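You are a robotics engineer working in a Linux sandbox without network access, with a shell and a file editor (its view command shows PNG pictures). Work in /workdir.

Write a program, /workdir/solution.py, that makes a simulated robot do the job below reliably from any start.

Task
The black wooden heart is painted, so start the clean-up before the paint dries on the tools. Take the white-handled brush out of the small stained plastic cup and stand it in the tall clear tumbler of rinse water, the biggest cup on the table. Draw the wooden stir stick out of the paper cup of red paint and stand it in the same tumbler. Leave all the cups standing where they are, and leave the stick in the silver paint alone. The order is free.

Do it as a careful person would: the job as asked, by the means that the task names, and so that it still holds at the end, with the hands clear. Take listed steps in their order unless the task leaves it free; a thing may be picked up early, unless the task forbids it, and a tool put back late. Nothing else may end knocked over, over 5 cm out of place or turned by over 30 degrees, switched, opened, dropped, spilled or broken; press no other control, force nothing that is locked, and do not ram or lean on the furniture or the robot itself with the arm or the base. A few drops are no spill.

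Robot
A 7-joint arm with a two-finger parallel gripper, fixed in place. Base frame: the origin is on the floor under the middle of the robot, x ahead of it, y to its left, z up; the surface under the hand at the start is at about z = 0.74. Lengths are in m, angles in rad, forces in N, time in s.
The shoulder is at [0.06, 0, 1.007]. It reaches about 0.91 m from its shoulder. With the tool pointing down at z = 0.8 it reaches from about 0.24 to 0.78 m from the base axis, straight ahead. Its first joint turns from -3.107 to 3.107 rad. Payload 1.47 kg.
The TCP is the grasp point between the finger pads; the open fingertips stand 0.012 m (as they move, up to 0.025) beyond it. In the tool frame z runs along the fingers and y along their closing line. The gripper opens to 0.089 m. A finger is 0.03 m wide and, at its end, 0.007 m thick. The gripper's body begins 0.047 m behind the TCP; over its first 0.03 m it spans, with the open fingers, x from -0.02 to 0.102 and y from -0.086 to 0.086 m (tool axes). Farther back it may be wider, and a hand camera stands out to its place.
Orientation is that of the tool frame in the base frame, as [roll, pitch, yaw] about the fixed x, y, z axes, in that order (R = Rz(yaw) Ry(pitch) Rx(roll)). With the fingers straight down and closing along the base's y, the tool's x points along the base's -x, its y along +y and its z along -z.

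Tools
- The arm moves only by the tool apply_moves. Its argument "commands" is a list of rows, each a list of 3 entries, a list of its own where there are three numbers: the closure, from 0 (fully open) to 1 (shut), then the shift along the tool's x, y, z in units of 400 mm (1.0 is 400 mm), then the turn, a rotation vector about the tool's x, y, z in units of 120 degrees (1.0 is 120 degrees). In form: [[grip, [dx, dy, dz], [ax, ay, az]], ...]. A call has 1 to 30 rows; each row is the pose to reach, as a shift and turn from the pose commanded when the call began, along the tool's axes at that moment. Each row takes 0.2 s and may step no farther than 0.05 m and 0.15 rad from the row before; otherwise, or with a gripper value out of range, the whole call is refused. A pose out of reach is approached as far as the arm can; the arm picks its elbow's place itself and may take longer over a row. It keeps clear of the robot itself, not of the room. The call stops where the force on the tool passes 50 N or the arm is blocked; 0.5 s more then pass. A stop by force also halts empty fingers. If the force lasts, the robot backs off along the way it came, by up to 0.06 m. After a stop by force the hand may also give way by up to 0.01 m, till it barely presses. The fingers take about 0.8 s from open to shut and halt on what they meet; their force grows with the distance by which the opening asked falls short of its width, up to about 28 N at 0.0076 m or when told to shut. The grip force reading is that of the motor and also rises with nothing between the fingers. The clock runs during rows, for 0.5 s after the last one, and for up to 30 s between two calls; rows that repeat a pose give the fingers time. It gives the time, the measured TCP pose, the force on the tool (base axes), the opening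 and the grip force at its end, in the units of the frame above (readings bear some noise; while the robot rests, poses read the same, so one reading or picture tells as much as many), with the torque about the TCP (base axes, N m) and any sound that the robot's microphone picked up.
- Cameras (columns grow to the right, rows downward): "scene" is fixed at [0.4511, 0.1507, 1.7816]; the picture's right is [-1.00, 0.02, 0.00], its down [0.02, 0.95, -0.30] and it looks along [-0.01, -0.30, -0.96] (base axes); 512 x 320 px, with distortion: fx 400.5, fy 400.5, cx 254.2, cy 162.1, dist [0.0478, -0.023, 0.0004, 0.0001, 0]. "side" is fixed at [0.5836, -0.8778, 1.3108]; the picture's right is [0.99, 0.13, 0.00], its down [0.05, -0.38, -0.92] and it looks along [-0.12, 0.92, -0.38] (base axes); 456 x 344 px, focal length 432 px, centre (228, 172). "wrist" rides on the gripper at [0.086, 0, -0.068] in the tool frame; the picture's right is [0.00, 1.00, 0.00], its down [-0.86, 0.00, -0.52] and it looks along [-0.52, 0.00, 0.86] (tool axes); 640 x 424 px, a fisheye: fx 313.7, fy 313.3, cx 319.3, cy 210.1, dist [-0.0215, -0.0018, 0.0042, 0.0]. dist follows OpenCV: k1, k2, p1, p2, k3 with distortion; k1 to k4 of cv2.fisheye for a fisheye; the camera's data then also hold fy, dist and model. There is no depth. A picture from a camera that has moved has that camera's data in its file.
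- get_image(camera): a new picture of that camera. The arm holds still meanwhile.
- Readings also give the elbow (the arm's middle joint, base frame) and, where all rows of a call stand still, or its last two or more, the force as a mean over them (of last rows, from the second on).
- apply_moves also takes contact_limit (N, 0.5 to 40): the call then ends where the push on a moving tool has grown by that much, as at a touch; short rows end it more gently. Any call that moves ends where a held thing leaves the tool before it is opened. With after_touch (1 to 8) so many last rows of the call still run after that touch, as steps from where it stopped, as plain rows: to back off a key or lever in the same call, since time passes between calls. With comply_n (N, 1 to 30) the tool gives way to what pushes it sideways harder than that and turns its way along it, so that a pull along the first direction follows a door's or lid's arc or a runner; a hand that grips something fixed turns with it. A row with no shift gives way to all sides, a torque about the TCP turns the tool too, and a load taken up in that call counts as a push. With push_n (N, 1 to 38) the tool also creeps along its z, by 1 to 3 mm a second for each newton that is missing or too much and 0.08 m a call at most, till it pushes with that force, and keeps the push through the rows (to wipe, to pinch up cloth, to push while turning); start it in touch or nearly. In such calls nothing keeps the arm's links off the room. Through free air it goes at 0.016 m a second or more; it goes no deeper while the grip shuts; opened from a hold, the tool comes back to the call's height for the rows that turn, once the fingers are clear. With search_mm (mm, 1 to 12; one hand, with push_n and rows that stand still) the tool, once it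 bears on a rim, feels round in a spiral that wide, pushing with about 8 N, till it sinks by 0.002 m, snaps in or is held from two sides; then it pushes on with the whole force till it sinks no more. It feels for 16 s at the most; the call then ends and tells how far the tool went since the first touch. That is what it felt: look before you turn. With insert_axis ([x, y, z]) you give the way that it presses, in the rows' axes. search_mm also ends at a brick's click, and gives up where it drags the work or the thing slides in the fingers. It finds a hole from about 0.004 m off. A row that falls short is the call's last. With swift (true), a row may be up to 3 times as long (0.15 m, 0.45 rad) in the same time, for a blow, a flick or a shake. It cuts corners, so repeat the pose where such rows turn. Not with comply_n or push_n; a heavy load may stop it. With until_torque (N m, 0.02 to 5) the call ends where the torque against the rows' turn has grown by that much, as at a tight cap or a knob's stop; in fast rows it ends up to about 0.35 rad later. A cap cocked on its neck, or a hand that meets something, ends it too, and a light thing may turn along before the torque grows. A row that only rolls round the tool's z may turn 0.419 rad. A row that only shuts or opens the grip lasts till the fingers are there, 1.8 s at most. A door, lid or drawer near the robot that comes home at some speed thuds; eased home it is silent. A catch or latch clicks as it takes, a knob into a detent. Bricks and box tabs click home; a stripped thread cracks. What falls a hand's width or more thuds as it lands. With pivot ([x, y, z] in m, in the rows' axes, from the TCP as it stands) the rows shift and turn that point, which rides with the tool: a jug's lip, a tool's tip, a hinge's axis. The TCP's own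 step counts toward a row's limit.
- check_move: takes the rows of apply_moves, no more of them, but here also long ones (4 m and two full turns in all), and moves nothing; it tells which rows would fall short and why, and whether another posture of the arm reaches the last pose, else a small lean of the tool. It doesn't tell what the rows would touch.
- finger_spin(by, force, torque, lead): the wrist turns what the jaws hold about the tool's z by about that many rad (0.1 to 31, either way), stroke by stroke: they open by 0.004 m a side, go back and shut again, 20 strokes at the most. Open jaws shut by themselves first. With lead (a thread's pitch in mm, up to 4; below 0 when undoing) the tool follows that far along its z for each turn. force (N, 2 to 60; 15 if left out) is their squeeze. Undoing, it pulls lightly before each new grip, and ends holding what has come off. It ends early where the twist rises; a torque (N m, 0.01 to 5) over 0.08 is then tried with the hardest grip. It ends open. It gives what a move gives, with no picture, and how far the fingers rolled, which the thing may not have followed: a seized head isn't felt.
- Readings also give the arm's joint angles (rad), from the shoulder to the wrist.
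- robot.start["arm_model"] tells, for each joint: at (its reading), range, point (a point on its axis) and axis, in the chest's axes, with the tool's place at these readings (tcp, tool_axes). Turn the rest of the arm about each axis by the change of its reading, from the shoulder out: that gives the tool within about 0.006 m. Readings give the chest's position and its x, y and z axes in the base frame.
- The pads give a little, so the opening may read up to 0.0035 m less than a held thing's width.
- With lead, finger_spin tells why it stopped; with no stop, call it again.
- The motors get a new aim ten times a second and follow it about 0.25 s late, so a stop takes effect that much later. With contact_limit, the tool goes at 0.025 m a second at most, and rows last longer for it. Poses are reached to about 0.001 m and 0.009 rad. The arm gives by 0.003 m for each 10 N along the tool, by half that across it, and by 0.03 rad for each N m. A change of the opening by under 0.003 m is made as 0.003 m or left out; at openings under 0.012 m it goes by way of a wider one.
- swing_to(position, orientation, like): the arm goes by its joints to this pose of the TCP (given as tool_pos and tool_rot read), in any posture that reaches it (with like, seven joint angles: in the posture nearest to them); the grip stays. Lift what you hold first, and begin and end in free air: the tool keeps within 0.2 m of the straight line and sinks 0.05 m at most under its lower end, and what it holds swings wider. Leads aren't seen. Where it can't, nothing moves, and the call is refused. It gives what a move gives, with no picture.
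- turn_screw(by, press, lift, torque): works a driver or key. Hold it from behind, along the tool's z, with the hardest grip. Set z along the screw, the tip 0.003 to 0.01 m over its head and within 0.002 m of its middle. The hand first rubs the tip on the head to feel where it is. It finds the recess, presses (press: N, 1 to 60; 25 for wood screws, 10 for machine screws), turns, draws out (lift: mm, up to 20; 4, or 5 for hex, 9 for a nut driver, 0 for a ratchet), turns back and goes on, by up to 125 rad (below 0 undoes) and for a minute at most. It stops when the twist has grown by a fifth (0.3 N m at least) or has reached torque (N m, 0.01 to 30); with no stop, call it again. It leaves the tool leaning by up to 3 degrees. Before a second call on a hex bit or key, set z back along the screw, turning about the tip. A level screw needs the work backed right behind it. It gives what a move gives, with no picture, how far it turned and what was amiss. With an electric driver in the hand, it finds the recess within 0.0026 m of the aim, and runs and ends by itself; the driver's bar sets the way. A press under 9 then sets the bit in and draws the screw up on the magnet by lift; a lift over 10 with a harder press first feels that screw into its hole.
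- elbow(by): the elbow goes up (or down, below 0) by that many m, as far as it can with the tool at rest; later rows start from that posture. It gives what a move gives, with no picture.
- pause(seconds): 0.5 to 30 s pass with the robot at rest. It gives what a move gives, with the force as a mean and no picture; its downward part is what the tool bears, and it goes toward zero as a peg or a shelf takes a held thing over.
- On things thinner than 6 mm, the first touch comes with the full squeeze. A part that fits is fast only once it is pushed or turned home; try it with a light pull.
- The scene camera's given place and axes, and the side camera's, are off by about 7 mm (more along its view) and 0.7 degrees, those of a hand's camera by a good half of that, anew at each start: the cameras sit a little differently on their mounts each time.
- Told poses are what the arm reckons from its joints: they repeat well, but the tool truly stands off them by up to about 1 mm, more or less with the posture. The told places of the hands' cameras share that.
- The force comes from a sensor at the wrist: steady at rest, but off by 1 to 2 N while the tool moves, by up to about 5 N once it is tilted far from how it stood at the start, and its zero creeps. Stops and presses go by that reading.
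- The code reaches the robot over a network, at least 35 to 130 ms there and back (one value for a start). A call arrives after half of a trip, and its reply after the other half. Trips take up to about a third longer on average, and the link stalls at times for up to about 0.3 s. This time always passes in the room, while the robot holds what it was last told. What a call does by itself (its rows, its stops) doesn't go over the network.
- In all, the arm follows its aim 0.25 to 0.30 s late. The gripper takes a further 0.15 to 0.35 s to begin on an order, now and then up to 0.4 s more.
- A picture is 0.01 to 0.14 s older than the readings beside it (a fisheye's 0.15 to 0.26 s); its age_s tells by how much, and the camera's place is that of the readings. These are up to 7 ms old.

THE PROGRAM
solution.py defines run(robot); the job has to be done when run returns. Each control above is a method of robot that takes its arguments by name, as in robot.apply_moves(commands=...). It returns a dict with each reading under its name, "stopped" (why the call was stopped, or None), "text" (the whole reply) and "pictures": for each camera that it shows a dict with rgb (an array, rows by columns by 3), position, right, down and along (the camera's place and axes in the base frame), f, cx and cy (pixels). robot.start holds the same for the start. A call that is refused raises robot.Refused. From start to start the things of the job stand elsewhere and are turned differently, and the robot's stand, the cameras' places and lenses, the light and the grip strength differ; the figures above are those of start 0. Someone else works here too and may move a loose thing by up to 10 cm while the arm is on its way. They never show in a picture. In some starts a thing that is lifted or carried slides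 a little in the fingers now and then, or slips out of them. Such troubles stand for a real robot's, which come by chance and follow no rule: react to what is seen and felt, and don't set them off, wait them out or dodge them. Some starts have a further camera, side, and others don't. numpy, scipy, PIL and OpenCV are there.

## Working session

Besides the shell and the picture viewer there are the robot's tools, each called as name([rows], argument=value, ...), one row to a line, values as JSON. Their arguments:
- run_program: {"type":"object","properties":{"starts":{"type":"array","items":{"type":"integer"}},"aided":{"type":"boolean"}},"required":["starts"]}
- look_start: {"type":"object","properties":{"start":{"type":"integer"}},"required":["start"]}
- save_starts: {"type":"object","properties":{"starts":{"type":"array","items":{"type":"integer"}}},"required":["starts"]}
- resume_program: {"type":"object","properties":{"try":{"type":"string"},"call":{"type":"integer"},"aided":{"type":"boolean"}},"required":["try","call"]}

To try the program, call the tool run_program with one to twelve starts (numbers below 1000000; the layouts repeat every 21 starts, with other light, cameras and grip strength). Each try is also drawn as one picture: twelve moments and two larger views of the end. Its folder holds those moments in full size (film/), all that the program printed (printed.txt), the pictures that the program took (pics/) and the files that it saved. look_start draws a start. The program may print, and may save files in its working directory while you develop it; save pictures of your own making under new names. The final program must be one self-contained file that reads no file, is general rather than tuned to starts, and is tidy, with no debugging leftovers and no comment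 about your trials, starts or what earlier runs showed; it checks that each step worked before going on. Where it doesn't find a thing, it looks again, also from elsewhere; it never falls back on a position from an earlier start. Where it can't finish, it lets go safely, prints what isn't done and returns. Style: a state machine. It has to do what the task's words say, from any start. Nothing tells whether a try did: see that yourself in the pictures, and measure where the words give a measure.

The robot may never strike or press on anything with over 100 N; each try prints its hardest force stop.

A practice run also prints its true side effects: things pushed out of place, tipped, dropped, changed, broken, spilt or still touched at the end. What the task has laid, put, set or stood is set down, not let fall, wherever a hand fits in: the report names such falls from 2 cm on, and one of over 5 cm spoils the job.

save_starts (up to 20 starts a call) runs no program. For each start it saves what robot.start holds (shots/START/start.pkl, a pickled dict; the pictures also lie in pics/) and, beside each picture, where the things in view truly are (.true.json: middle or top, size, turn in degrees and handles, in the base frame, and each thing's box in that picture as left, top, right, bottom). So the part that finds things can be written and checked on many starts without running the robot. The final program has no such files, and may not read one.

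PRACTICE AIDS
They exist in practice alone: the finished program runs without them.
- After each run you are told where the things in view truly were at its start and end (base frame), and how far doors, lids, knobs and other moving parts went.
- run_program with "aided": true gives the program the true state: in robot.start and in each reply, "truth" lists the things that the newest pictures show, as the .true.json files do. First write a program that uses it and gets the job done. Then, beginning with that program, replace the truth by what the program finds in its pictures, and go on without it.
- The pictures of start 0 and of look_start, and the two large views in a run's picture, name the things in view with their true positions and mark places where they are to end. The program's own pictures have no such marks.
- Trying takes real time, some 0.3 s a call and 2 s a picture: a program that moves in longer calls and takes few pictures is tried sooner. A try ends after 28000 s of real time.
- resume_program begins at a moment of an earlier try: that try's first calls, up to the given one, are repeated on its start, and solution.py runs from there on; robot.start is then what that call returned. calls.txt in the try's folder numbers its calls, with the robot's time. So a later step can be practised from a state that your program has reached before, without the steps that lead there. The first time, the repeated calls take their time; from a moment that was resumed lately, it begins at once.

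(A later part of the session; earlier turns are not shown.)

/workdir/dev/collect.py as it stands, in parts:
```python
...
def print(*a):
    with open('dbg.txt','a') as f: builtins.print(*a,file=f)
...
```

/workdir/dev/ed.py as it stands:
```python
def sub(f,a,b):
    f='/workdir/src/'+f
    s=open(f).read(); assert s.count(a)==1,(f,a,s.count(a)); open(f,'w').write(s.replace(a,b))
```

```bash
cd /workdir && cat src/30_view.py src/40_find.py
```

```text
# ----- The hand and its pictures -----

def fingertip_reach(opening):
    """How far the fingertips stand beyond the TCP; they swing on links as the gripper shuts."""
    return np.sqrt(0.055 ** 2 - (opening / 2 - 0.009) ** 2) - 0.030


def hand_boxes(opening):
    """The hand, wrist and camera as boxes in the tool frame, each (x from, to, y from, to, z from, to)."""
    gap, tip = opening / 2, fingertip_reach(opening)
    side = [(-0.015, 0.015, gap, gap + 0.007, tip - 0.012, tip),
            (-0.016, 0.016, gap, gap + 0.012, tip - 0.040, tip - 0.012),
            (-0.018, 0.018, gap, gap + 0.024, tip - 0.055, tip - 0.040),
            (-0.019, 0.019, gap, gap + 0.036, tip - 0.070, tip - 0.052),
            (-0.020, 0.020, 0.0, 0.062 + 0.55 * gap, -0.100, -0.047)]
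    mirrored = [(x0, x1, -y1, -y0, z0, z1) for x0, x1, y0, y1, z0, z1 in side]
    return side + mirrored + [(-0.030, 0.030, -0.055, 0.055, -0.100, -0.062),
                              (-0.040, 0.040, -0.055, 0.055, -0.250, -0.100),
                              (-0.065, -0.040, -0.030, 0.030, -0.145, -0.100),
                              (-0.075, 0.075, -0.075, 0.075, -0.300, -0.200),
                              (0.060, 0.110, -0.025, 0.025, -0.100, -0.047)]


def box_points(boxes, spacing):
    """Points on the faces of the boxes."""
    points = []
    for box in boxes:
        ticks = [np.linspace(a, b, 2 + int((b - a) / spacing)) for a, b in zip(box[::2], box[1::2])]
        grid = np.stack(np.meshgrid(*ticks, indexing="ij"), -1)
        inside = np.zeros(grid.shape[:3], bool)
        inside[1:-1, 1:-1, 1:-1] = True
        points.append(grid[~inside])
    return np.vstack(points)


def ramp(value, low, high):
    return np.clip((value - low) / (high - low), 0, 1)


def disc(diameter):
    return cv2.getStructuringElement(cv2.MORPH_ELLIPSE, (diameter, diameter))


class View:
    """One picture of the wrist camera: its geometry, and maps of what the pixels look like."""

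    def __init__(self, picture, pos, rot, opening, mount_shift=np.zeros(3)):
        self.picture, self.pos, self.rot, self.opening = picture, pos, rot, opening
        self.eye = np.array(picture["position"]) + rot @ mount_shift
        self.axes = np.array([picture["right"], picture["down"], picture["along"]], float)
        self.shape = picture["rgb"].shape[:2]

    def project(self, points):
        """Pixel columns and rows of points in the base frame."""
        camera = self.picture
        local = (np.float32(points) - np.float32(self.eye)) @ np.float32(self.axes.T)
        radius = np.hypot(local[..., 0], local[..., 1]) + 1e-9
        angle = np.arctan2(radius, local[..., 2])
        square = np.minimum(angle * angle, 2)
        k1, k2, k3, k4 = (float(k) for k in camera["dist"])
        scale = angle * (1 + square * (k1 + square * (k2 + square * (k3 + square * k4)))) / radius
        return (float(camera["cx"]) + float(camera["f"]) * scale * local[..., 0],
                float(camera["cy"]) + float(camera["fy"]) * scale * local[..., 1])

    def sample(self, image, points):
        """Values of a map at points in the base frame; zero outside the picture."""
        cols, rows = self.project(points)
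        pad = -cols.size % 1024
        maps = [np.pad(a.ravel(), (0, pad)).reshape(-1, 1024) for a in (cols, rows)]
        values = cv2.remap(image, *maps, cv2.INTER_LINEAR)
        return values.reshape(-1, *image.shape[2:])[:cols.size].reshape(cols.shape + image.shape[2:])

    @cached_property
    def seen(self):
        """1 where the picture shows the room, 0 on the hand and outside the lens's circle."""
        mask = np.zeros(self.shape, np.uint8)
        cv2.circle(mask, (int(self.picture["cx"]), int(self.picture["cy"])), int(1.02 * self.picture["f"]), 1, -1)
        mask[int(0.92 * self.shape[0]):] = 0
        for box in hand_boxes(self.opening)[:11]:
            corners = np.column_stack(self.project(self.pos + box_points([box], 1) @ self.rot.T))
            cv2.fillConvexPoly(mask, cv2.convexHull(np.round(corners).astype(np.int32)), 0)
        return cv2.erode(mask, disc(7)).astype(np.float32)

    @cached_property
    def colours(self):
        """Logarithms of brightness, red over green and green over blue, all zero for the table's paper."""
        rgb = cv2.GaussianBlur(self.picture["rgb"].astype(np.float32), (0, 0), 0.7) + 6
        pixels = rgb[self.seen > 0][::5]
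        level = pixels.mean(1)
        paper = np.median(pixels[level > 0.8 * np.percentile(level, 95)], axis=0)
        red, green, blue = np.log(rgb / paper).transpose(2, 0, 1)
        return np.log((rgb / paper).mean(2)), red - green, green - blue

    @cached_property
    def bare(self):
        """1 on wide, even, pale stretches of the picture and the shadows' edges between them: the bare table."""
        light, warm, yellow = self.colours
        slope = np.hypot(*np.gradient(cv2.GaussianBlur(light, (0, 0), 1.1)))
        pale = (light > -0.9) & (np.hypot(warm, yellow) < 0.3) & (self.seen > 0)
        labels = ndimage.label(cv2.morphologyEx(np.uint8(pale & (slope < 0.013)), cv2.MORPH_OPEN, disc(7)))[0]
        wide = np.float32((np.bincount(labels.ravel()) > 5000)[labels] & (labels > 0))
        return cv2.morphologyEx(wide, cv2.MORPH_CLOSE, disc(13)) * (pale & (slope < 0.026))

    @cached_property
    def stick_maps(self):
        """Channels: how wood-coloured a pixel is, whether it may be the stick's wood, or its red paint, and seen."""
        _, warm, yellow = self.colours
        blue_cast = cv2.blur(cv2.morphologyEx(warm, cv2.MORPH_OPEN, disc(15)), (5, 5)).clip(-0.12, 0)
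        warm = warm - blue_cast
        wood = 1.5 * np.clip(np.minimum(warm, yellow), 0, 0.3) * (1 - ramp(np.maximum(warm, yellow), 0.5, 0.75))
        red = ramp(warm - np.maximum(yellow, 0), 0.15, 0.5)
        return np.dstack([wood, ramp(wood, 0.03, 0.12), red, self.seen])

    @cached_property
    def brush_maps(self):
        """Channels: how bright a pixel is, whether it may be the white handle, or the thin black neck, and seen."""
        light, warm, yellow = self.colours
        grey = 1 - ramp(np.hypot(warm, yellow), 0.25, 0.45)
        thin = ramp(cv2.morphologyEx(np.exp(light), cv2.MORPH_BLACKHAT, disc(19)), 0.08, 0.22)
        return np.dstack([light, grey * ramp(light, -0.7, -0.35),
                          grey * thin * ramp(-light, 0.35, 0.8), self.seen])


def find_mount_shift(views):
    """How far the camera sits from its told place, from where the open fingertips appear; None if unseen."""
    view = views[0]
    darkness = 1 - ramp(np.exp(np.max([v.colours[0] for v in views], 0)), 0.3, 0.6)
    corners = np.array([[0.0145, side * (view.opening / 2 + 0.0035), 0.012] for side in (-1, 1)])
    corners = view.pos + corners @ view.rot.T
    found = []
    for col, row in np.column_stack(view.project(corners)).astype(int):
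        window = darkness[row - 45:row + 50, col - 60:col + 60]
        labels = ndimage.label(ndimage.binary_opening(window > 0.5, np.ones((3, 5))))[0]
        finger = labels == np.bincount(labels[-1], minlength=2)[1:].argmax() + 1
        top = finger.any(1).argmax()
        if top < 3 or not 6 <= finger[top + 2].sum() <= 28:
            return None
        tip = (window * ndimage.binary_dilation(finger, iterations=2))[top - 3:top + 4]
        middle = ndimage.center_of_mass(tip)[1]
        edge = top + 3.5 - tip[:, int(middle) - 2:int(middle) + 4].sum(0).mean()
        found.append((col - 60 + middle, row - 45 + edge))
    fit = optimize.least_squares(
        lambda shift: (np.column_stack(view.project(corners - view.rot @ shift)) - found).ravel(),
        np.full(3, 1e-3), diff_step=0.1, x_scale=1e-3)
    return fit.x if np.linalg.norm(fit.x) < 0.03 and np.abs(fit.fun).max() < 4 else None
# ----- Finding the tools, the tumbler and what is in the way -----

@dataclass(frozen=True)
class Kind:
    """A tool: a pale shaft from its top on, then a mark (paint or neck). Lengths count from the top."""
    name: str
    length: float
    width: float
    shaft: float
    mark: tuple
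    grip: float
    flat: bool
    maps: str
    shaded: float  # how much a shaft that looks darker than the table counts
    faintest: float  # the least evidence that counts inside the tumbler, where little else looks like the tool


STICK = Kind("stir stick", length=0.114, width=0.010, shaft=0.059, mark=(0.064, 0.090), grip=0.012, flat=True,
             maps="stick_maps", shaded=0.0, faintest=0.05)
BRUSH = Kind("brush", length=0.160, width=0.008, shaft=0.091, mark=(0.095, 0.114), grip=0.022, flat=False,
             maps="brush_maps", shaded=0.8, faintest=0.13)
RIM_RADIUS, RIM_HEIGHT, BOTTOM_RADIUS, BOTTOM_HEIGHT = 0.043, 0.110, 0.033, 0.004
WATER_RADIUS, WATER_HEIGHTS = 0.038, (0.026, 0.036, 0.046)
TALLEST = 0.19
SURE, LIKELY, POSSIBLE, FAINT = 0.45, 0.36, 0.24, 0.1  # scores of a tool in pictures
WORKSPACE = (0.1, 1.0, -0.85, 0.85)


@dataclass
class Rod:
    """Where a tool is: its top end and the direction from its foot to its top."""
    kind: Kind
    top: np.ndarray
    axis: np.ndarray
    score: float = 0.0

    def point(self, from_top):
        return self.top - np.multiply.outer(from_top, self.axis)

    foot = property(lambda self: self.point(self.kind.length))
    middle = property(lambda self: self.point(self.kind.length / 2))
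    lies = property(lambda self: self.top[2] < TABLE + 0.025)
    lies_flat = property(lambda self: self.lies and self.kind.flat)

    def line(self):
        return self.point(np.linspace(0, self.kind.length, 25))

    def transformed(self, pos, rot=np.eye(3)):
        return Rod(self.kind, pos + rot @ self.top, rot @ self.axis, self.score)

    def stands_in(self, tumbler):
        offset = self.foot - tumbler
        return np.hypot(*offset[:2]) < RIM_RADIUS + 0.005 and offset[2] < 0.03 and self.axis[2] > 0.6


def best_first(rods):
    return sorted(rods, key=lambda rod: -rod.score)


def soft(value, scale):
    value = np.maximum(value, 0)
    return value / (value + scale)


def rod_evidence(kind, view, tops, axes):
    """For many guesses of a tool: how well its shaft, mark and end show in a view, and how much is in view."""
    along = np.r_[np.linspace(0.003, kind.shaft - 0.003, 12), np.linspace(*kind.mark, 4), -0.003, -0.007]
    across = np.array([-0.75, -0.25, 0, 0.25, 0.75]) * kind.width
    spine = tops[:, None] - along[:, None] * axes[:, None]
    sideways = np.cross(axes, unit(tops - view.eye))
    values = view.sample(getattr(view, kind.maps), spine[:, :, None] + across[:, None] * unit(sideways)[:, None, None])
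    level, looks, mark, seen = np.moveaxis(values, -1, 0)
    seen = seen.min(2) * ramp(np.linalg.norm(sideways, axis=1, keepdims=True), 0.08, 0.25)
    inner = np.float32([0, 0.15, 0.7, 0.15, 0])
    contrast = (level @ inner)[..., None] - level[..., ::4]
    bright, dark = (np.sqrt(soft(side, 0.08).prod(2)) for side in (contrast, -contrast - 0.01))
    ridge = np.maximum(bright, kind.shaded * dark) * (looks @ inner) * seen
    shaft = ridge[:, :12].sum(1) / np.maximum(seen[:, :12].sum(1), 6)
    marked = ((mark @ inner) * (1 - kind.shaded * (1 - ramp(dark, 0.2, 0.7))) * seen)[:, 12:16].mean(1)
    return shaft, marked, ridge[:, 16:].mean(1), seen[:, :12].mean(1)


def rod_score(kind, views, tops, axes, mark_weight=0.85):
    """Agreement of the three best views with each guess, from 0 to about 0.8; it takes two to score fully."""
    evidence = np.stack([rod_evidence(kind, view, tops, axes) for view in views], 1)
    best = np.argsort(-evidence[0] * (0.25 + evidence[1]) - 1e-3 * evidence[3], axis=0)[:3]
    shaft, marked, beyond, seen = np.take_along_axis(evidence, best[None], 1)
    weight = seen / np.maximum(seen.sum(0), 1.9)
    shaft, beyond = (shaft * weight).sum(0), (beyond * weight).sum(0)
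    marked = np.sort(marked, axis=0)[-2:].mean(0)
    lowest = np.minimum(tops[:, 2], tops[:, 2] - kind.length * axes[:, 2]) - TABLE
    unsupported = np.abs(lowest - np.clip(lowest, -0.008, 0.065))
    return (shaft - 0.25 * beyond) * (1 - mark_weight * (1 - marked)) - 20 * unsupported


def refine_rod(rod, views):
    """Improve a guess by a random search that narrows round by round and heeds the mark more and more."""
    random = np.random.default_rng(0)
    half = rod.kind.shaft / 2
    middle, axis = rod.point(half), rod.axis
    for spread, mark_weight in zip(np.geomspace(0.0035, 0.0004, 10), np.linspace(0.3, 1.2, 10).clip(0, 0.85)):
        middles = middle + spread * (random.normal(size=(160, 3)) + 2 * random.normal(size=(160, 1)) * axis)
        axes = unit(axis + 0.7 * spread / half * random.normal(size=(160, 3)))
        middles[0], axes[0] = middle, axis
        scores = rod_score(rod.kind, views, middles + half * axes, axes, mark_weight)
        best = np.argsort(-scores)[:4]
        middle, axis = middles[best].mean(0), unit(axes[best].mean(0))
    return Rod(rod.kind, middle + half * axis, axis, scores[best].mean())


def refine_best(guesses, views):
    """The best few of many guesses, improved, best first."""
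    for keep in (25, 8):
        guesses = [refine_rod(guess, views) for guess in best_first(guesses)[:keep]]
    return best_first(guesses)


def lattice(area, step, heights):
    """Points over an area (x from, to, y from, to), indexed by x, y and height."""
    ticks = np.arange(area[0], area[1], step), np.arange(area[2], area[3], step), np.atleast_1d(heights)
    return np.stack(np.meshgrid(*map(np.float32, ticks), indexing="ij", copy=False), -1)


def around(point, reach):
    return point[0] - reach, point[0] + reach, point[1] - reach, point[1] + reach


def joint_map(kind, view):
    """How much each pixel looks like the place where a tool's shaft meets its mark."""
    level, looks, mark, seen = cv2.split(getattr(view, kind.maps))
    bright, dark = (cv2.morphologyEx(level, way, disc(15)) for way in (cv2.MORPH_TOPHAT, cv2.MORPH_BLACKHAT))
    ridge = cv2.blur(soft(np.maximum(bright, 0.5 * kind.shaded * dark) - 0.02, 0.1) * looks * seen, (3, 3))
    joint = np.zeros_like(ridge)
    for way in heading(np.arange(32) * np.pi / 16)[:, :2]:
        shaft = sum(np.roll(ridge, np.round(pixels * way).astype(int), (0, 1)) for pixels in range(3, 28, 4)) / 7
        marked = sum(np.roll(mark, np.round(pixels * way).astype(int), (0, 1)) for pixels in (-2, -5)) / 2
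        joint = np.maximum(joint, shaft * shaft * marked)
    return np.dstack([cv2.GaussianBlur(np.sqrt(joint), (0, 0), 1.2) * seen, seen])


def emptiness(views, points):
    """1 for the points through which some picture shows the bare table."""
    return np.max([view.sample(view.bare, points) for view in views], 0)


def find_rods(kind, views, area, earlier=()):
    """Likely places of a tool in an area, best first: lines through points where the views show its mark begin.

    With earlier pictures, only points on the table that were empty in them count.
    """
    points = lattice(area, 0.003, np.arange(TABLE - 0.003, TABLE + (0.012 if earlier else 0.09), 0.003))
    joints = [joint_map(kind, view) for view in views]

    def agreement(slab):
        votes, count = np.moveaxis(sum(view.sample(joint, slab) for view, joint in zip(views, joints)), -1, 0)
        return votes / np.maximum(count, 2) * (emptiness(earlier, slab) if earlier else 1)

    volume = np.array([agreement(slab) for slab in points])
    seeds = np.argwhere((volume == ndimage.maximum_filter(volume, 5)) & (volume > 0.1))
    seeds = seeds[np.argsort(-volume[tuple(seeds.T)])[:50]]
    rise = np.linspace(0, 1, 900) ** 1.2
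    axes = heading(2.39996 * np.arange(len(rise))) * np.sqrt(1 - rise ** 2)[:, None] + np.outer(rise, UP)
    guesses = []
    for point in points[tuple(seeds.T)]:
        tops = point + (kind.shaft + 0.002) * axes
        scores = rod_score(kind, views, tops, axes, mark_weight=0.3)
        for _ in range(2):
            k = scores.argmax()
            guesses.append(Rod(kind, tops[k], axes[k], scores[k]))
            scores[axes @ axes[k] > 0.9] = -1
    return refine_best(guesses, views)


def shafts_and_marks(rod, views):
    return np.hstack([rod_evidence(rod.kind, view, rod.top[None], rod.axis[None])[:2] for view in views])


def find_rod(kind, views, area, least, guess=None, doubted=(), earlier=()):
    """The tool in an area, or None. It takes the least score, the shaft in two views and the mark in one.

    A tool that has fallen scores higher where the earlier pictures showed the table empty, and lower elsewhere.
    """
    rods = find_rods(kind, views, area) + ([refine_rod(guess, views)] if guess else [])
    if earlier:
        rods = [replace(rod, score=rod.score - 0.15 + 0.35 * ramp(emptiness(earlier, rod.line()).mean(), 0.4, 0.9))
                for rod in rods + find_rods(kind, views, area, earlier)]
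    for rod in best_first(rods):
        shafts, marks = shafts_and_marks(rod, views)
        fresh = all(np.linalg.norm(rod.middle - other.middle) > 0.03 for other in doubted if other.kind is kind)
        if rod.score > least and np.sum(shafts > 0.2) > 1 and marks.max() > 0.5 and (fresh or rod.score > SURE):
            return rod
    return None


def find_standing(kind, views, tumbler):
    """The tool as it stands in the tumbler, or None; the search begins with lines from the bottom to the rim."""
    feet = lattice(around(tumbler, BOTTOM_RADIUS), 0.004, TABLE + BOTTOM_HEIGHT).reshape(-1, 3)
    feet = feet[np.linalg.norm(feet - tumbler, axis=1) < BOTTOM_RADIUS][:, None]
    axes = unit(tumbler + RIM_HEIGHT * UP + (RIM_RADIUS - 0.002) * heading(np.arange(60) * np.pi / 30) - feet)
    tops, axes = (feet + kind.length * axes).reshape(-1, 3), axes.reshape(-1, 3)
    scores = rod_score(kind, views, tops, axes, mark_weight=0.6)
    for rod in refine_best([Rod(kind, *guess) for guess in zip(tops, axes, scores)], views):
        if rod.stands_in(tumbler) and rod.score * shafts_and_marks(rod, views)[1].mean() > kind.faintest:
            return rod
    return None


def find_shift(rod, view):
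    """The level shift of a tool that fits one picture best, and how well it fits."""
    shifts = lattice(around((0, 0), 0.024), 0.001, 0).reshape(-1, 3)
    axes = np.tile(rod.axis, (len(shifts), 1))
    scores = 1.9 * rod_score(rod.kind, [view], rod.top + shifts, axes, mark_weight=0.3)
    best = np.argmax(scores - 3 * np.linalg.norm(shifts, axis=1))
    return shifts[best], scores[best]


def circle_votes(view, area, step, height, radius, water):
    """For each centre in an area: how much of a level circle round it lies on an edge, and is in view.

    The edge of the water is darker inside and has grey within it; the rim's may be of either kind.
    """
    maps = np.dstack([*view.colours, view.seen])
    light, warm, yellow, seen = np.moveaxis(view.sample(maps, lattice(area, step, TABLE + height)[:, :, 0]), -1, 0)
    seen = cv2.erode(np.ascontiguousarray(seen), disc(3))
    dx, dy = np.gradient(ndimage.gaussian_filter(light, 0.0008 / step), step)
    size = int(radius / step) + 5
    x, y = np.mgrid[-size:size + 1, -size:size + 1] * step
    distance, angle = np.hypot(x, y), np.arctan2(y, x)
    ring = np.exp(-0.5 * ((distance - radius) / (0.0008 + 0.3 * step)) ** 2)
    ring /= ring.sum()

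    def total(image, kernel):
        return cv2.filter2D((image * seen).astype(np.float32), -1, kernel, borderType=cv2.BORDER_CONSTANT)

    if water:
        strength = np.sqrt(dx * dx + dy * dy + 12 ** 2)
        votes = total(dx / strength, ring * np.cos(angle)) + total(dy / strength, ring * np.sin(angle))
        grey = (np.hypot(warm, yellow) < 0.25) & (light > -1.1)
        inside = (distance < radius) / np.sum(distance < radius)
        votes *= ramp(total(grey, inside) / (total(1, inside) + 1e-3), 0.5, 0.75)
    else:
        strength = dx * dx + dy * dy + 7 ** 2
        votes = (total((dx * dx - dy * dy) / strength, ring * np.cos(2 * angle))
                 + total(2 * dx * dy / strength, ring * np.sin(2 * angle)))
    return np.array([votes, total(1, ring)])


def tumbler_scores(views, area, step):
    """For each place in an area: how well the views show the tumbler's rim and water there, up to about 0.8."""
    def agreement(*circle):
        votes, count = sum(circle_votes(view, area, step, *circle) for view in views)
        return np.maximum(votes, 0) / np.maximum(count, 0.55 * min(len(views), 3))

    water = np.max([agreement(height, WATER_RADIUS, True) for height in WATER_HEIGHTS], 0)
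    return np.sqrt(agreement(RIM_HEIGHT, RIM_RADIUS, False) * cv2.dilate(water, disc(1 + 2 * round(0.004 / step))))


def find_tumblers(views, area):
    """Likely places of the tumbler's foot in a wide area, best first, with their scores."""
    places, scores = lattice(area, 0.002, TABLE)[:, :, 0], tumbler_scores(views, area, 0.002)
    peaks = scores == ndimage.maximum_filter(scores, 40)
    return sorted(zip(places[peaks].astype(float), scores[peaks]), key=lambda found: -found[1])[:3]


def follow_tumbler(views, tumbler):
    """The best place of the tumbler's foot near its known one, which is favoured, and the score there."""
    area = around(tumbler, 0.17)
    places, scores = lattice(area, 0.001, TABLE).reshape(-1, 3), tumbler_scores(views, area, 0.001).ravel()
    favoured = scores * np.where(np.linalg.norm(places - tumbler, axis=1) < 0.009, 1.3, 1)
    best = favoured.argmax()
    return places[best].astype(float), scores[best]


class Clutter:
    """How likely each place round a point is taken by something, or lies under something.

    A place is free if any picture shows the bare table through it or nothing joins it to the table, and likely
    free if its colour differs from picture to picture.
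    """
    STEP = 0.006

    def __init__(self, views, centre):
        self.cells = lattice(around(centre, 0.3), self.STEP, np.arange(TABLE + 0.008, TABLE + TALLEST, self.STEP))
        hidden = sum(view.sample(view.bare, self.cells) for view in views) < 0.99
        labels = ndimage.label(hidden, np.ones((3, 3, 3)))[0]
        hidden &= np.isin(labels, labels[:, :, 0])
        values = np.array([view.sample(np.dstack([*view.colours, view.seen]), self.cells[hidden]) for view in views])
        colours, seen = values[..., :3] * (0.6, 1, 1), values[..., 3:]
        weights = seen / (seen.sum(0) + 1e-3)
        spread = (np.abs(colours - (colours * weights).sum(0)) * weights).sum(0).max(1)
        self.risk = np.zeros(hidden.shape)
        self.risk[hidden] = 1 - 0.92 * ramp(spread, 0.08, 0.22)
        self.risk = np.maximum.accumulate(self.risk[:, :, ::-1], axis=2)[:, :, ::-1]

    def near(self, points, radius):
        return np.any([np.linalg.norm(self.cells[:, :, 0, :2] - p[:2], axis=-1) < radius for p in points], axis=0)

    def clear(self, points, radius, above):
        self.risk[self.near(points, radius)] *= self.cells[0, 0, :, 2] < above

    def fill(self, points, radius, below):
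        self.risk[self.near(points, radius)] = self.cells[0, 0, :, 2] < below

    def crowding(self, points):
        """The risk of each row of points, summed."""
        risk, corner = ndimage.gaussian_filter(self.risk, 1.7), self.cells[0, 0, 0]
        return np.array([ndimage.map_coordinates(risk, (row - corner).T / self.STEP, order=1).sum() for row in points])
```

```bash
cd /workdir && cat src/50_plan.py
```

```text
# ----- Planning looks, picks and placings -----

GRASP_OPENING, RELEASE_OPENING = 0.036, 0.022
SIGHT = 0.38  # what is looked at lies this far off the fingers' direction, in the clear part of the picture
TRAVEL_HEIGHT = TABLE + TALLEST + 0.08


@dataclass
class Way:
    """Places of the hand, all with one rotation."""
    rot: np.ndarray

    def shifted(self, shift):
        return replace(self, **{name: pos + shift for name, pos in vars(self).items() if name != "rot"})


@dataclass
class Pick(Way):
    """The way to take a tool, in the order in which its places are passed."""
    hover: np.ndarray
    ready: np.ndarray
    grasp: np.ndarray
    drawn: np.ndarray
    lifted: np.ndarray


@dataclass
class Drag(Way):
    """The way to draw a lying tool over the table under an edge of the shut fingertips."""
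    hover: np.ndarray
    touch: np.ndarray
    end: np.ndarray


@dataclass
class Place(Way):
    """The way to stand a held tool in the tumbler."""
    hover: np.ndarray
    entry: np.ndarray
    down: np.ndarray


def at_height(pos, height):
    return np.array([pos[0], pos[1], height])


def carry_height(kind):
    return TABLE + TALLEST + 0.02 + kind.length - kind.grip


def euler_grid(order, *degrees):
    """All combinations of the angles, as rotation matrices and as rows of radians."""
    angles = np.radians(np.stack(np.meshgrid(*degrees, indexing="ij"), -1).reshape(-1, len(degrees)))
    return Rotation.from_euler(order, angles).as_matrix(), angles


def placed(points, positions, rots):
    return np.float32(positions)[:, None] + np.float32(points) @ np.float32(rots).transpose(0, 2, 1)


def strain(kin, positions, rots):
    """Cost of poses for the arm: a tilted hand, a low camera, and the wrist very near or very far."""
    span = np.linalg.norm(positions - WRIST_LENGTH * rots[:, :, 2] - kin.points[0], axis=1)
    tilt = np.arccos(np.clip(-rots[:, 2, 2], -1, 1))
    stretched, folded = ramp(span, 0.695, 0.74), ramp(-span, -0.3, -0.21)
    return (tilt / 0.8) ** 2 - 0.5 * rots[:, 2, 0] + 3 * stretched ** 2 + 3 * folded ** 2


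def overhead(kin, pos, rot, height):
    """The place at a height over pos, drawn toward the robot as far as the arm's reach asks."""
    span = at_height(pos, height) - WRIST_LENGTH * rot[:, 2] - kin.points[0]
    excess = np.hypot(*span[:2]) - np.sqrt(0.71 ** 2 - span[2] ** 2)
    return at_height(pos, height) - max(excess, 0) * unit(span * (1, 1, 0))


def reachable(kin, positions, rot):
    """Whether the arm can pass through the places in one upright posture."""
    q = kin.posture(positions[0], rot)
    for pos in positions[1:]:
        q = None if q is None else kin.solve(pos, rot, q)
    return q is not None


def glance_pose(pos, rot, target):
    """The pose with the hand tipped at the wrist, as little as need be, for a clear view of the target."""
    wrist = pos - WRIST_LENGTH * rot[:, 2]
    for _ in range(4):
        x, y, z = rot.T @ (target - pos) - CAMERA_IN_TOOL
        pitch, roll = np.arctan2(-x, z) - SIGHT, np.arctan2(-y, z)
        rot = rot @ turn((roll - np.clip(roll, -0.3, 0.3), np.clip(pitch, -0.12, 0.12) - pitch, 0), 0.6)
        pos = at_height(wrist + WRIST_LENGTH * rot[:, 2], pos[2])
    return pos, rot


def look_options(eye, target, kin):
    """Tool poses that put the camera at the eye, or as near as the arm allows, aimed at the target; best first."""
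    outward, distance = unit(eye * (1, 1, 0)), np.hypot(*eye[:2])
    for radius in np.linspace(max(distance, 0.3), np.clip(distance, 0.42, 0.72), 6):
        place = radius * outward + eye[2] * UP
        rots, angles = euler_grid("ZY", np.arange(-120, 121, 30), np.degrees(SIGHT))
        rots = frame(target - place, outward) @ rots
        positions = place - rots @ CAMERA_IN_TOOL
        for k in np.argsort(strain(kin, positions, rots) + 0.3 * angles[:, 0] ** 2)[:4]:
            yield positions[k], rots[k]


def wall_gap(points, tumbler):
    """How far points that come straight down stay from the tumbler's wall; below 0 never."""
    radius = np.hypot(points[..., 0] - float(tumbler[0]), points[..., 1] - float(tumbler[1]))
    height = points[..., 2] - TABLE
    inner = BOTTOM_RADIUS + (RIM_RADIUS - BOTTOM_RADIUS) * ramp(height, 0, RIM_HEIGHT)
    return np.hypot(np.maximum(np.maximum(inner - radius, radius - RIM_RADIUS), 0), np.maximum(height - RIM_HEIGHT, 0))


def pick_options(rod, tumbler, blocked, clutter, kin):
    """Ways to take a tool by its clean end, clear of the tumbler and unlike the blocked ways, best first.

    The fingers close across the tool, slanted against it and spun round it. A flat tool is taken by its edges;
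    off the table, only the fingertips' corners get hold of them. The camera should see the tool from the side on
    the way in, and not come to hang beside it.
    """
    spins, most_slant = ((0, 180), 70) if rod.kind.flat else (np.arange(0, 360, 15), 110 if rod.lies else 90)
    rots, angles = euler_grid("ZYZ", spins, 180 + np.arange(0, most_slant + 1, 5), (0, 180))
    rots, slant = frame(rod.axis, UP) @ rots, angles[:, 1] - np.pi
    grip, draw = rod.point(0.024 if rod.lies else rod.kind.grip), 0.075 * unit(UP + rod.axis * rod.axis[2])
    tips = box_points(hand_boxes(rod.kind.width)[:6:5], 1)
    grasps = grip + np.outer(np.maximum(TABLE + 0.003 - grip[2] - (rots[:, 2] @ tips.T).min(1), 0), UP)
    readies = grasps - 0.05 * rots[:, :, 2]
    hand = box_points(hand_boxes(GRASP_OPENING), 0.012)
    points = np.hstack([placed(hand, grasps, rots), placed(hand, readies, rots)])
    end_on = ramp(unit(readies + rots @ CAMERA_IN_TOOL - rod.top) @ rod.axis, 0.8, 0.9)
    camera_low = ramp(-rots[:, :, 0] @ rod.axis, 0.6, 0.9)
    cost = strain(kin, grasps + draw, rots) + (slant / 0.55) ** 2 + 3 * end_on + 2 * camera_low
    cost += 0.1 * clutter.crowding(points)
    usable = (rots[:, 2, 2] < -0.4) & (points[..., 2].min(1) > TABLE) & (wall_gap(points, tumbler).min(1) > 0.007)
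    for way in blocked:
        usable &= (angle_between(rots, way.rot) > 0.2) | (np.linalg.norm(grasps - way.grasp, axis=1) > 0.02)
    for k in sorted(np.flatnonzero(usable), key=cost.__getitem__)[:150]:
        rot, ready, grasp = rots[k], readies[k], grasps[k]
        lifted = overhead(kin, grasp + draw - 0.06 * unit(grasp * (1, 1, 0)), rot, carry_height(rod.kind))
        pick = Pick(rot, overhead(kin, ready, rot, TRAVEL_HEIGHT), ready, grasp, grasp + draw, lifted)
        if reachable(kin, [pick.hover, ready, grasp, pick.drawn, lifted], rot):
            yield pick


def roomy_shifts(rod, tumbler, views, clutter, kin):
    """Level shifts that bring a lying tool over bare table to where a slanted pick has room, best first."""
    shifts = lattice(around((0, 0), 0.15), 0.025, 0).reshape(-1, 3)
    rots = np.tile(frame(rod.axis, UP) @ euler_grid("YZ", 180 + 45, 180)[0], (len(shifts), 1, 1))
    grasps = at_height(rod.point(0.024), TABLE + 0.03) + shifts
    hand = placed(box_points(hand_boxes(GRASP_OPENING), 0.012), grasps, rots)
    swept = np.stack([rod.line() + part * shifts[:, None] for part in np.linspace(0.2, 1, 9)], 1)
    bare, distance = emptiness(views, swept).mean(2), np.linalg.norm(shifts, axis=1)
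    cost = 0.1 * clutter.crowding(hand) + strain(kin, grasps, rots) + 10 * distance + 10 * (1 - bare.mean(1))
    usable = (wall_gap(hand, tumbler).min(1) > 0.02) & (wall_gap(swept, tumbler).min((1, 2)) > 0) & (bare[:, -1] > 0.9)
    return shifts[sorted(np.flatnonzero(usable), key=cost.__getitem__)]


def drag_options(rod, shifts, tumbler, clutter, kin):
    """Ways to draw a flat, lying tool by one of the shifts, with the hand leaning away from what is near."""
    rots, _ = euler_grid("ZYZ", np.arange(0, 360, 20), (145, 160), (0, 90, 180, 270))
    lowest_edges = (0, 0, fingertip_reach(0)) - (0.015, 0.007, 0) * np.sign(rots[:, 2].round(3))
    edges = np.einsum("nij,nj->ni", rots, lowest_edges)
    touches = np.vstack([at_height(rod.point(along), TABLE) - edges for along in (0.01, 0.03, 0.05)])
    rots = np.tile(rots, (3, 1, 1))
    hand = placed(box_points(hand_boxes(0), 0.012), touches, rots)
    for shift in shifts[:8]:
        cost, usable = strain(kin, touches, rots), hand[..., 2].min(1) > TABLE - 0.002
        for part in np.linspace(0, shift, 5):
            cost += 0.04 * clutter.crowding(hand + part)
            usable &= wall_gap(hand + part, tumbler).min(1) > 0.004
        for k in sorted(np.flatnonzero(usable), key=cost.__getitem__)[:10]:
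            drag = Drag(rots[k], at_height(touches[k], TRAVEL_HEIGHT), touches[k], touches[k] + shift)
            if reachable(kin, [drag.hover, drag.touch, drag.end], drag.rot):
                yield drag


def fit_cost(hand, lines, width, tumbler, taken):
    """Cost of rows of the hand's and the held tool's points, by the room from the wall and from taken points."""
    hand_gap, rod_gap = wall_gap(hand, tumbler).min(1), wall_gap(lines, tumbler).min(1) - width / 2
    cost = 3 * ramp(-hand_gap, -0.016, 0) ** 2 + 3 * ramp(-rod_gap, -0.018, 0) ** 2
    for point in taken:
        nearest = np.linalg.norm(lines[..., :2] - point[:2], axis=-1).min(1)
        cost += 12 / len(taken) * ramp(-nearest, -0.02, -0.005)
    return np.where((hand_gap < 0.006) | (rod_gap < 0.003), np.inf, cost)


def place_options(held, tumbler, taken, clutter, kin, rot_now):
    """Ways to stand a held tool (given in the tool frame) in the tumbler beside the taken points, best first.

    The tool goes down to the bottom; only where the hand doesn't fit in does it stop a little short.
    """
    leans, angles = euler_grid("ZYZ", np.arange(0, 360, 30), (6, 14, 22, 30), np.arange(0, 360, 30))
    rots = leans @ frame(held.axis, np.array([0.0, 1.0, 0.0])).T
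    bottoms = tumbler + BOTTOM_HEIGHT * UP - 0.045 * leans[:, :, 2] * (1, 1, 0) - rots @ held.foot
    hand = box_points(hand_boxes(RELEASE_OPENING), 0.012)
    points, lines = placed(hand, bottoms, rots), placed(held.line(), bottoms, rots)
    effort = np.maximum(strain(kin, bottoms, rots), strain(kin, bottoms + TALLEST * UP, rots))
    effort += (angles[:, 1] / 0.55) ** 2 + 0.15 * (3 - (rots * rot_now).sum((1, 2))) + 0.03 * clutter.crowding(points)
    lowest, front = points[..., 2].min(1), points[:, hand[:, 2] > -0.101]
    ring = heading(np.arange(12) * np.pi / 6)
    offsets = np.vstack([np.zeros(3), 0.008 * ring[::2], 0.016 * ring])
    for short in (0, 0.008, 0.016, 0.03):
        shifts = offsets + short * UP
        costs = effort + [fit_cost(front + shift, lines + shift, held.kind.width, tumbler, taken) for shift in shifts]
        usable = np.flatnonzero(np.isfinite(costs.min(0)) & (lowest + short > TABLE + 0.01))
        for k in sorted(usable, key=costs.min(0).__getitem__)[:80]:
            rot, down = rots[k], bottoms[k] + shifts[costs[:, k].argmin()]
            hover = at_height(down, carry_height(held.kind))
            if reachable(kin, [hover, down], rot):
                entry = down + (RIM_HEIGHT + 0.015 - short) * UP
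                yield Place(rot, hover, entry, down if short else down - 0.008 * UP)
```

```bash
cd /workdir && cat src/60_job.py
```

```text
# ----- The job -----

class State(Enum):
    SURVEY = auto()
    CHOOSE = auto()
    LOCATE = auto()
    APPROACH = auto()
    DRAG = auto()
    GRASP = auto()
    DRAW = auto()
    CARRY = auto()
    LOWER = auto()
    RELEASE = auto()
    CONFIRM = auto()
    PUT_BACK = auto()
    FINISHED = auto()


# Camera stations over the table: bearing from the robot (degrees), distance of the camera and of its aim.
STATIONS = [[(0, 0.42, 0.42), (10, 0.73, 0.77), (-15, 0.74, 0.77), (-40, 0.54, 0.57)],
            [(-35, 0.74, 0.80), (-65, 0.62, 0.66), (-45, 0.40, 0.36)],
            [(35, 0.40, 0.36), (60, 0.60, 0.63), (32, 0.72, 0.78)]]
STATION_HEIGHT, CLOSE_HEIGHT = TABLE + 0.47, TABLE + 0.38
LIMITS = {State.SURVEY: 7, State.LOCATE: 14, State.GRASP: 7, State.CARRY: 14}


class Job:
    """The state machine: each state is a method that returns the next state."""

    def __init__(self, robot):
        self.robot, self.arm = robot, Arm(robot)
        self.todo, self.done = [STICK, BRUSH], []
        self.visits = Counter()
        self.mount_shift = None
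        self.views, self.rods, self.tumbler = [], {}, None
        self.pick = self.place = self.held = None
        self.touches, self.doubted, self.blocked = [], [], []
        self.earlier = {}  # for each tool that has slipped out, the pictures from before
        self.resurveyed = False  # whether the tumbler has been found anew since the tool in turn was first grasped

    kind = property(lambda self: self.todo[0])

    def run(self):
        state = State.SURVEY
        while state is not State.FINISHED:
            self.visits[state] += 1
            if self.visits[state] > LIMITS.get(state, 40):
                state = self.give_up("too many attempts")
            else:
                state = getattr(self, state.name.lower())()
        self.rise()
        for kind in (STICK, BRUSH):
            print(f"The {kind.name} stands in the tumbler." if kind in self.done
                  else f"NOT DONE: the {kind.name} is not seen standing in the tumbler.")

    # States

    def survey(self):
        """Look over the table, from more and more places, till the tumbler and the tool in turn are found."""
        self.views = []
        for stations, least in zip(STATIONS, (SURE, LIKELY, POSSIBLE)):
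            for bearing, distance, aim in stations:
                outward = heading(np.radians(bearing))
                self.look_from(distance * outward + STATION_HEIGHT * UP, aim * outward + TABLE * UP)
            if not self.views:
                continue
            self.calibrate()
            if not self.held:
                for kind in self.todo:
                    self.rods[kind] = find_rod(kind, self.views, WORKSPACE, least, doubted=self.doubted,
                                               earlier=self.earlier.get(kind))
            if self.rods[self.kind] and self.find_tumbler():
                self.resurveyed = self.visits[State.GRASP] > 0
                return State.CARRY if self.held else State.LOCATE
        return self.give_up("the tumbler is not found" if self.rods.get(self.kind) else "it is not found")

    def choose(self):
        """Turn to the next tool."""
        self.visits.clear()
        self.resurveyed = False
        if not self.todo:
            return State.FINISHED
        return State.LOCATE if self.tumbler is not None and self.rods.get(self.kind) else State.SURVEY

    def locate(self):
        """Measure the tool from close by, from both sides of the plane that it leans in."""
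        guess = self.rods[self.kind]
        if guess.stands_in(self.tumbler):
            return State.CONFIRM
        bearings = (45, 135, -135, -45) if guess.lies else (110, -110)
        views, area = self.inspect(guess.middle, guess.axis, bearings), around(guess.middle, 0.16)
        rod = find_rod(self.kind, views, area, LIKELY, guess, earlier=self.earlier.get(self.kind)) if views else None
        if rod is None:
            self.doubted.append(guess)
            return State.SURVEY
        self.rods[self.kind] = rod
        return State.LOCATE if np.linalg.norm(rod.top - guess.top) > 0.02 else State.APPROACH

    def approach(self):
        """Bring the open fingers before the tool's end and see that it is still there."""
        arm, rod = self.arm, self.rods[self.kind]
        picks = list(islice(pick_options(rod, self.tumbler, self.blocked, self.clutter_round(rod), arm.kin), 5))
        if rod.lies_flat and (self.blocked or not picks) and self.visits[State.DRAG] < 2:
            return State.DRAG
        for pick in picks:
            way = [(pos, pick.rot) for pos in (pick.ready, pick.grasp, pick.drawn, pick.lifted)]
            if self.travel(pick.hover, pick.rot) and arm.can_move(way):
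                break
        else:
            return self.give_up("it is out of reach")
        arm.set_opening(GRASP_OPENING)
        if not self.reach_in(pick, pick.ready, step=0.04):
            return State.LOCATE
        shift, score = find_shift(rod, self.look())
        tolerance = 0.01 if self.visits[State.APPROACH] == 1 else 0.018  # an offset that recurs is the camera's own
        if score < (FAINT if rod.lies else LIKELY) or np.linalg.norm(shift) > tolerance:
            return State.LOCATE
        across = pick.rot[:, 1] * (shift @ pick.rot[:, 1])
        self.pick, self.rods[self.kind] = pick.shifted(across), rod.transformed(across)
        return State.GRASP

    def drag(self):
        """Draw a fallen, flat tool under the shut fingertips to where there is room to take it."""
        arm, rod = self.arm, self.rods[self.kind]
        clutter = self.clutter_round(rod)
        shifts = roomy_shifts(rod, self.tumbler, self.earlier.get(self.kind, []) + self.views, clutter, arm.kin)
        for drag in islice(drag_options(rod, shifts, self.tumbler, clutter, arm.kin), 5):
            if np.linalg.norm(drag.end - drag.touch) < 0.02:
                break
            if self.travel(drag.hover, drag.rot) and arm.can_move([(drag.touch, drag.rot), (drag.end, drag.rot)]):
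                arm.set_opening(0)
                if arm.move([(drag.touch + 0.012 * UP, drag.rot)], step=0.005, contact_limit=3):
                    self.press_down(drag.touch, drag.rot, 0.003)
                    arm.move([(at_height(drag.end, arm.pos[2]), drag.rot)], step=0.008)
                    self.rods[self.kind], self.blocked = rod.transformed((arm.pos - drag.touch) * (1, 1, 0)), []
                return State.LOCATE
        return State.APPROACH

    def grasp(self):
        """Slip the fingers round the tool's end, shut them and feel that it is between them."""
        arm, pick, rod = self.arm, self.pick, self.rods[self.kind]
        if self.reach_in(pick, pick.ready, step=0.025) and self.reach_in(pick, pick.grasp, step=0.012):
            if rod.lies:
                self.press_down(pick.grasp, pick.rot, 0.0005)
            if (rod.lies_flat and arm.pinch(rod.kind.width)) or arm.grip():
                self.held = rod.transformed(-arm.rot.T @ arm.pos, arm.rot.T)
                return State.DRAW
            arm.set_opening(GRASP_OPENING)
        arm.move([(pick.ready, pick.rot)], step=0.02)
        return State.LOCATE

    def draw(self):
        """Draw the tool out, clear of its cup's rim, and lift it over everything on the table."""
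        arm, pick = self.arm, self.pick
        if arm.move([(pick.drawn, pick.rot)], step=0.012):
            arm.move([(pick.lifted, pick.rot)], step=0.03)
        self.touches = []
        return State.CARRY if arm.holding else self.lost()

    def carry(self):
        """Bring the tool over the tumbler and see that the tumbler is still there."""
        arm = self.arm
        self.rise()
        clutter = Clutter(self.views, self.tumbler)
        clutter.clear([self.tumbler], RIM_RADIUS + 0.03, TABLE)
        taken = [p for kind in self.done for p in self.rods[kind].line()[::2]] + self.touches
        for place in islice(place_options(self.held, self.tumbler, taken, clutter, arm.kin, arm.rot), 8):
            glance = glance_pose(place.hover, place.rot, self.tumbler + RIM_HEIGHT / 2 * UP)
            way = [glance, (place.hover, place.rot), (place.down, place.rot)]
            arrived = arm.can_move(way) and arm.move(way[:1])
            if not arrived and arm.holding:
                arrived = self.travel(*way[0]) and arm.can_move(way[1:])
            if not arm.holding:
                return self.lost()
            if arrived:
                break
        else:
            return self.give_up("the tumbler is out of reach") if self.resurveyed else State.SURVEY
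        self.place = place
        return self.check_tumbler() or State.LOWER

    def lower(self):
        """Lower the tool into the tumbler by touch, till it stands on the bottom."""
        arm, rot = self.arm, self.place.rot
        if not arm.move([(self.place.hover, rot), (self.place.entry, rot)], step=0.03):
            return State.CARRY if arm.holding else self.lost()
        detour = self.check_tumbler()
        if detour:
            return detour
        entry, down = self.place.entry, self.place.down
        if arm.move([(entry, rot), (down + 0.028 * UP, rot)], step=0.005, contact_limit=2.5):
            arm.move([(down, rot)], step=0.002, contact_limit=2.5)
        if not arm.holding:
            return self.lost()
        foot, short = self.held.transformed(arm.pos, arm.rot).foot, arm.pos[2] - down[2]
        again = any(abs(foot[2] - touch[2]) < 0.003 for touch in self.touches)
        self.touches.append(foot)
        if short > (0.05 if again else 0.024):
            return State.CARRY
        return self.check_tumbler() or State.RELEASE

    def release(self):
        """Open just wide enough to free the tool, and leave straight upward."""
        arm = self.arm
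        arm.set_opening(RELEASE_OPENING)
        self.rods[self.kind], self.held = self.held.transformed(arm.pos, arm.rot), None
        arm.move([(arm.pos + 0.06 * UP, arm.rot)], step=0.012)
        return State.CONFIRM

    def confirm(self):
        """See from three sides that the tool stands in the tumbler."""
        views = self.inspect(self.tumbler + RIM_HEIGHT / 2 * UP, self.rods[self.kind].axis, (60, 180, -60))
        seen = views and self.accept_tumbler(*follow_tumbler(views, self.tumbler))
        rod = find_standing(self.kind, views, self.tumbler) if seen else None
        if rod is None:
            return State.SURVEY
        self.rods[self.kind] = rod
        self.done.append(self.todo.pop(0))
        return State.CHOOSE

    def put_back(self):
        """Return the held tool to where it came from, or else set it down right here, and let go."""
        arm, pick = self.arm, self.pick
        if self.travel(pick.lifted, pick.rot) and arm.move([(pick.drawn, pick.rot)], step=0.02):
            arm.move([(pick.grasp, pick.rot)], step=0.003, contact_limit=2.5)
        else:
            arm.move([(at_height(arm.pos, TABLE), arm.rot)], step=0.003, contact_limit=2.5)
        arm.set_opening(GRASP_OPENING)
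        arm.move([(arm.pos - 0.05 * arm.rot[:, 2], arm.rot)], step=0.02)
        self.held = None
        return State.CHOOSE

    # Transitions shared by several states

    def lost(self):
        """The tool has left the fingers: it has to be found anew, in the tumbler or elsewhere."""
        print(f"The {self.kind.name} slipped out of the fingers; looking for it.")
        self.earlier.setdefault(self.kind, list(self.views))
        self.held, self.visits[State.DRAG] = None, 0
        return State.CONFIRM

    def check_tumbler(self):
        """Look at the tumbler; None if it is still there, or is merely hidden after a new survey has found it."""
        foot, score = follow_tumbler([self.look()], self.tumbler)
        shift = foot - self.tumbler
        slight = np.linalg.norm(shift) < 0.012
        if not self.accept_tumbler(foot, score, least=0.3 if slight else 0.52):
            return None if self.resurveyed else State.SURVEY
        self.place = self.place.shifted(shift)
        return None if slight else State.CARRY

    def give_up(self, reason):
        print(f"Leaving the {self.todo.pop(0).name}: {reason}.")
        return State.PUT_BACK if self.held else State.CHOOSE

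    # Moving and looking

    def rise(self):
        arm = self.arm
        height = carry_height(self.held.kind) if self.held else TRAVEL_HEIGHT
        if arm.pos[2] < height - 0.005:
            arm.move([(at_height(arm.pos, height), arm.rot)], step=0.03)

    def travel(self, pos, rot):
        """Go to a pose high over the table."""
        self.rise()
        return self.arm.travel(pos, rot)

    def reach_in(self, pick, pos, step):
        """Go to a place of a pick, by touch if the tool lies low between the cups; a blocked pick is noted."""
        options = dict(step=0.005, contact_limit=3) if self.rods[self.kind].lies else dict(step=step)
        arrived = self.arm.move([(pos, pick.rot)], **options)
        if not arrived:
            self.blocked.append(pick)
        return arrived

    def press_down(self, pos, rot, give):
        """Feel for the table just under a place and bear on it lightly, by the arm's give."""
        arm = self.arm
        arm.move([(pos - 0.01 * UP, rot)], step=0.001, contact_limit=2.5)
        arm.move([(arm.pos - give * UP, rot)], step=0.001)

    def clutter_round(self, rod):
        """What is in the way round a tool, apart from the tool itself."""
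        clutter = Clutter(self.views, rod.top)
        clutter.clear(rod.line(), 0.012 + 0.025 * rod.axis[2], min(rod.top[2] - 0.04, TABLE + 0.065))
        clutter.fill([self.tumbler], RIM_RADIUS + 0.01, TABLE + RIM_HEIGHT + 0.01)
        return clutter

    def look(self):
        picture = self.robot.get_image(camera="wrist")["pictures"]["wrist"]
        shift = np.zeros(3) if self.mount_shift is None else self.mount_shift
        return View(picture, self.arm.pos, self.arm.rot, self.arm.width, shift)

    def look_from(self, eye, target):
        """Add a picture from the eye's place, or from as near to it as the arm gets."""
        self.rise()
        if not self.held and self.arm.width < OPEN_WIDTH - 0.005:
            self.arm.set_opening(OPEN_WIDTH)
        if any(self.arm.travel(*pose) for pose in look_options(eye, target, self.arm.kin)):
            self.views.append(self.look())

    def inspect(self, target, lean, bearings):
        """Close pictures of a target from bearings (degrees) counted from a direction; none if fewer than two."""
        count = len(self.views)
        above = at_height(target, STATION_HEIGHT if self.held else CLOSE_HEIGHT)
        eyes = above + 0.1 * heading(np.arctan2(lean[1], lean[0]) + np.radians(bearings))
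        for eye in sorted(eyes, key=lambda eye: np.linalg.norm(eye - self.arm.pos)):
            self.look_from(eye, target)
        return self.views[count:] if len(self.views) > count + 1 else []

    def calibrate(self):
        """Correct the camera's place by where the open fingertips show in the pictures."""
        if self.mount_shift is None and not self.held:
            self.mount_shift = find_mount_shift(self.views)
            if self.mount_shift is not None:
                self.views = [View(v.picture, v.pos, v.rot, v.opening, self.mount_shift) for v in self.views]

    def find_tumbler(self):
        """Find the tumbler in the pictures so far, with a closer look where they leave doubt."""
        found = find_tumblers(self.views, WORKSPACE)
        if self.tumbler is not None:
            found = sorted(found + [(self.tumbler, 0.3)], key=lambda place: -place[1])
        for foot, score in found:
            views = self.inspect(foot + RIM_HEIGHT / 2 * UP, foot, (50, -50)) if 0.22 < score < 0.45 else []
            if views:
                foot, score = follow_tumbler(views, foot)
            if self.accept_tumbler(foot, score):
                return True
        return False

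    def accept_tumbler(self, foot, score, least=0.42):
        """Note a place of the tumbler, and of what stands in it, if its score suffices."""
        if score < least:
            return False
        for kind in self.done:
            self.rods[kind] = self.rods[kind].transformed(foot - self.tumbler)
        self.tumbler = foot
        return True


def run(robot):
    Job(robot).run()
```

```bash
cd /workdir/dev && python3 - <<'EOF'
from ed import sub
sub('60_job.py','"""Measure the tool from close by, from both sides of the plane that it leans in."""','"""Measure the tool from close by: from both sides of the plane that it leans in, or all round if it lies."""')
EOF
cd /workdir && python3 dev/build.py && awk 'length>119' solution.py; grep -n -i -E "truth|dbg|hook|open\(|pickle|start [0-9]|trial" solution.py; wc -l solution.py; python3 -m pyflakes solution.py 2>/dev/null; python3 -c "import solution; print('ok')"; cp solution.py dev/solution_v6.py; cp -r src dev/src_v6; md5sum solution.py
```

```text
1215 solution.py
ok
7f0b5d42bf4ddd768e0a5b6942d8a8e9  solution.py
```

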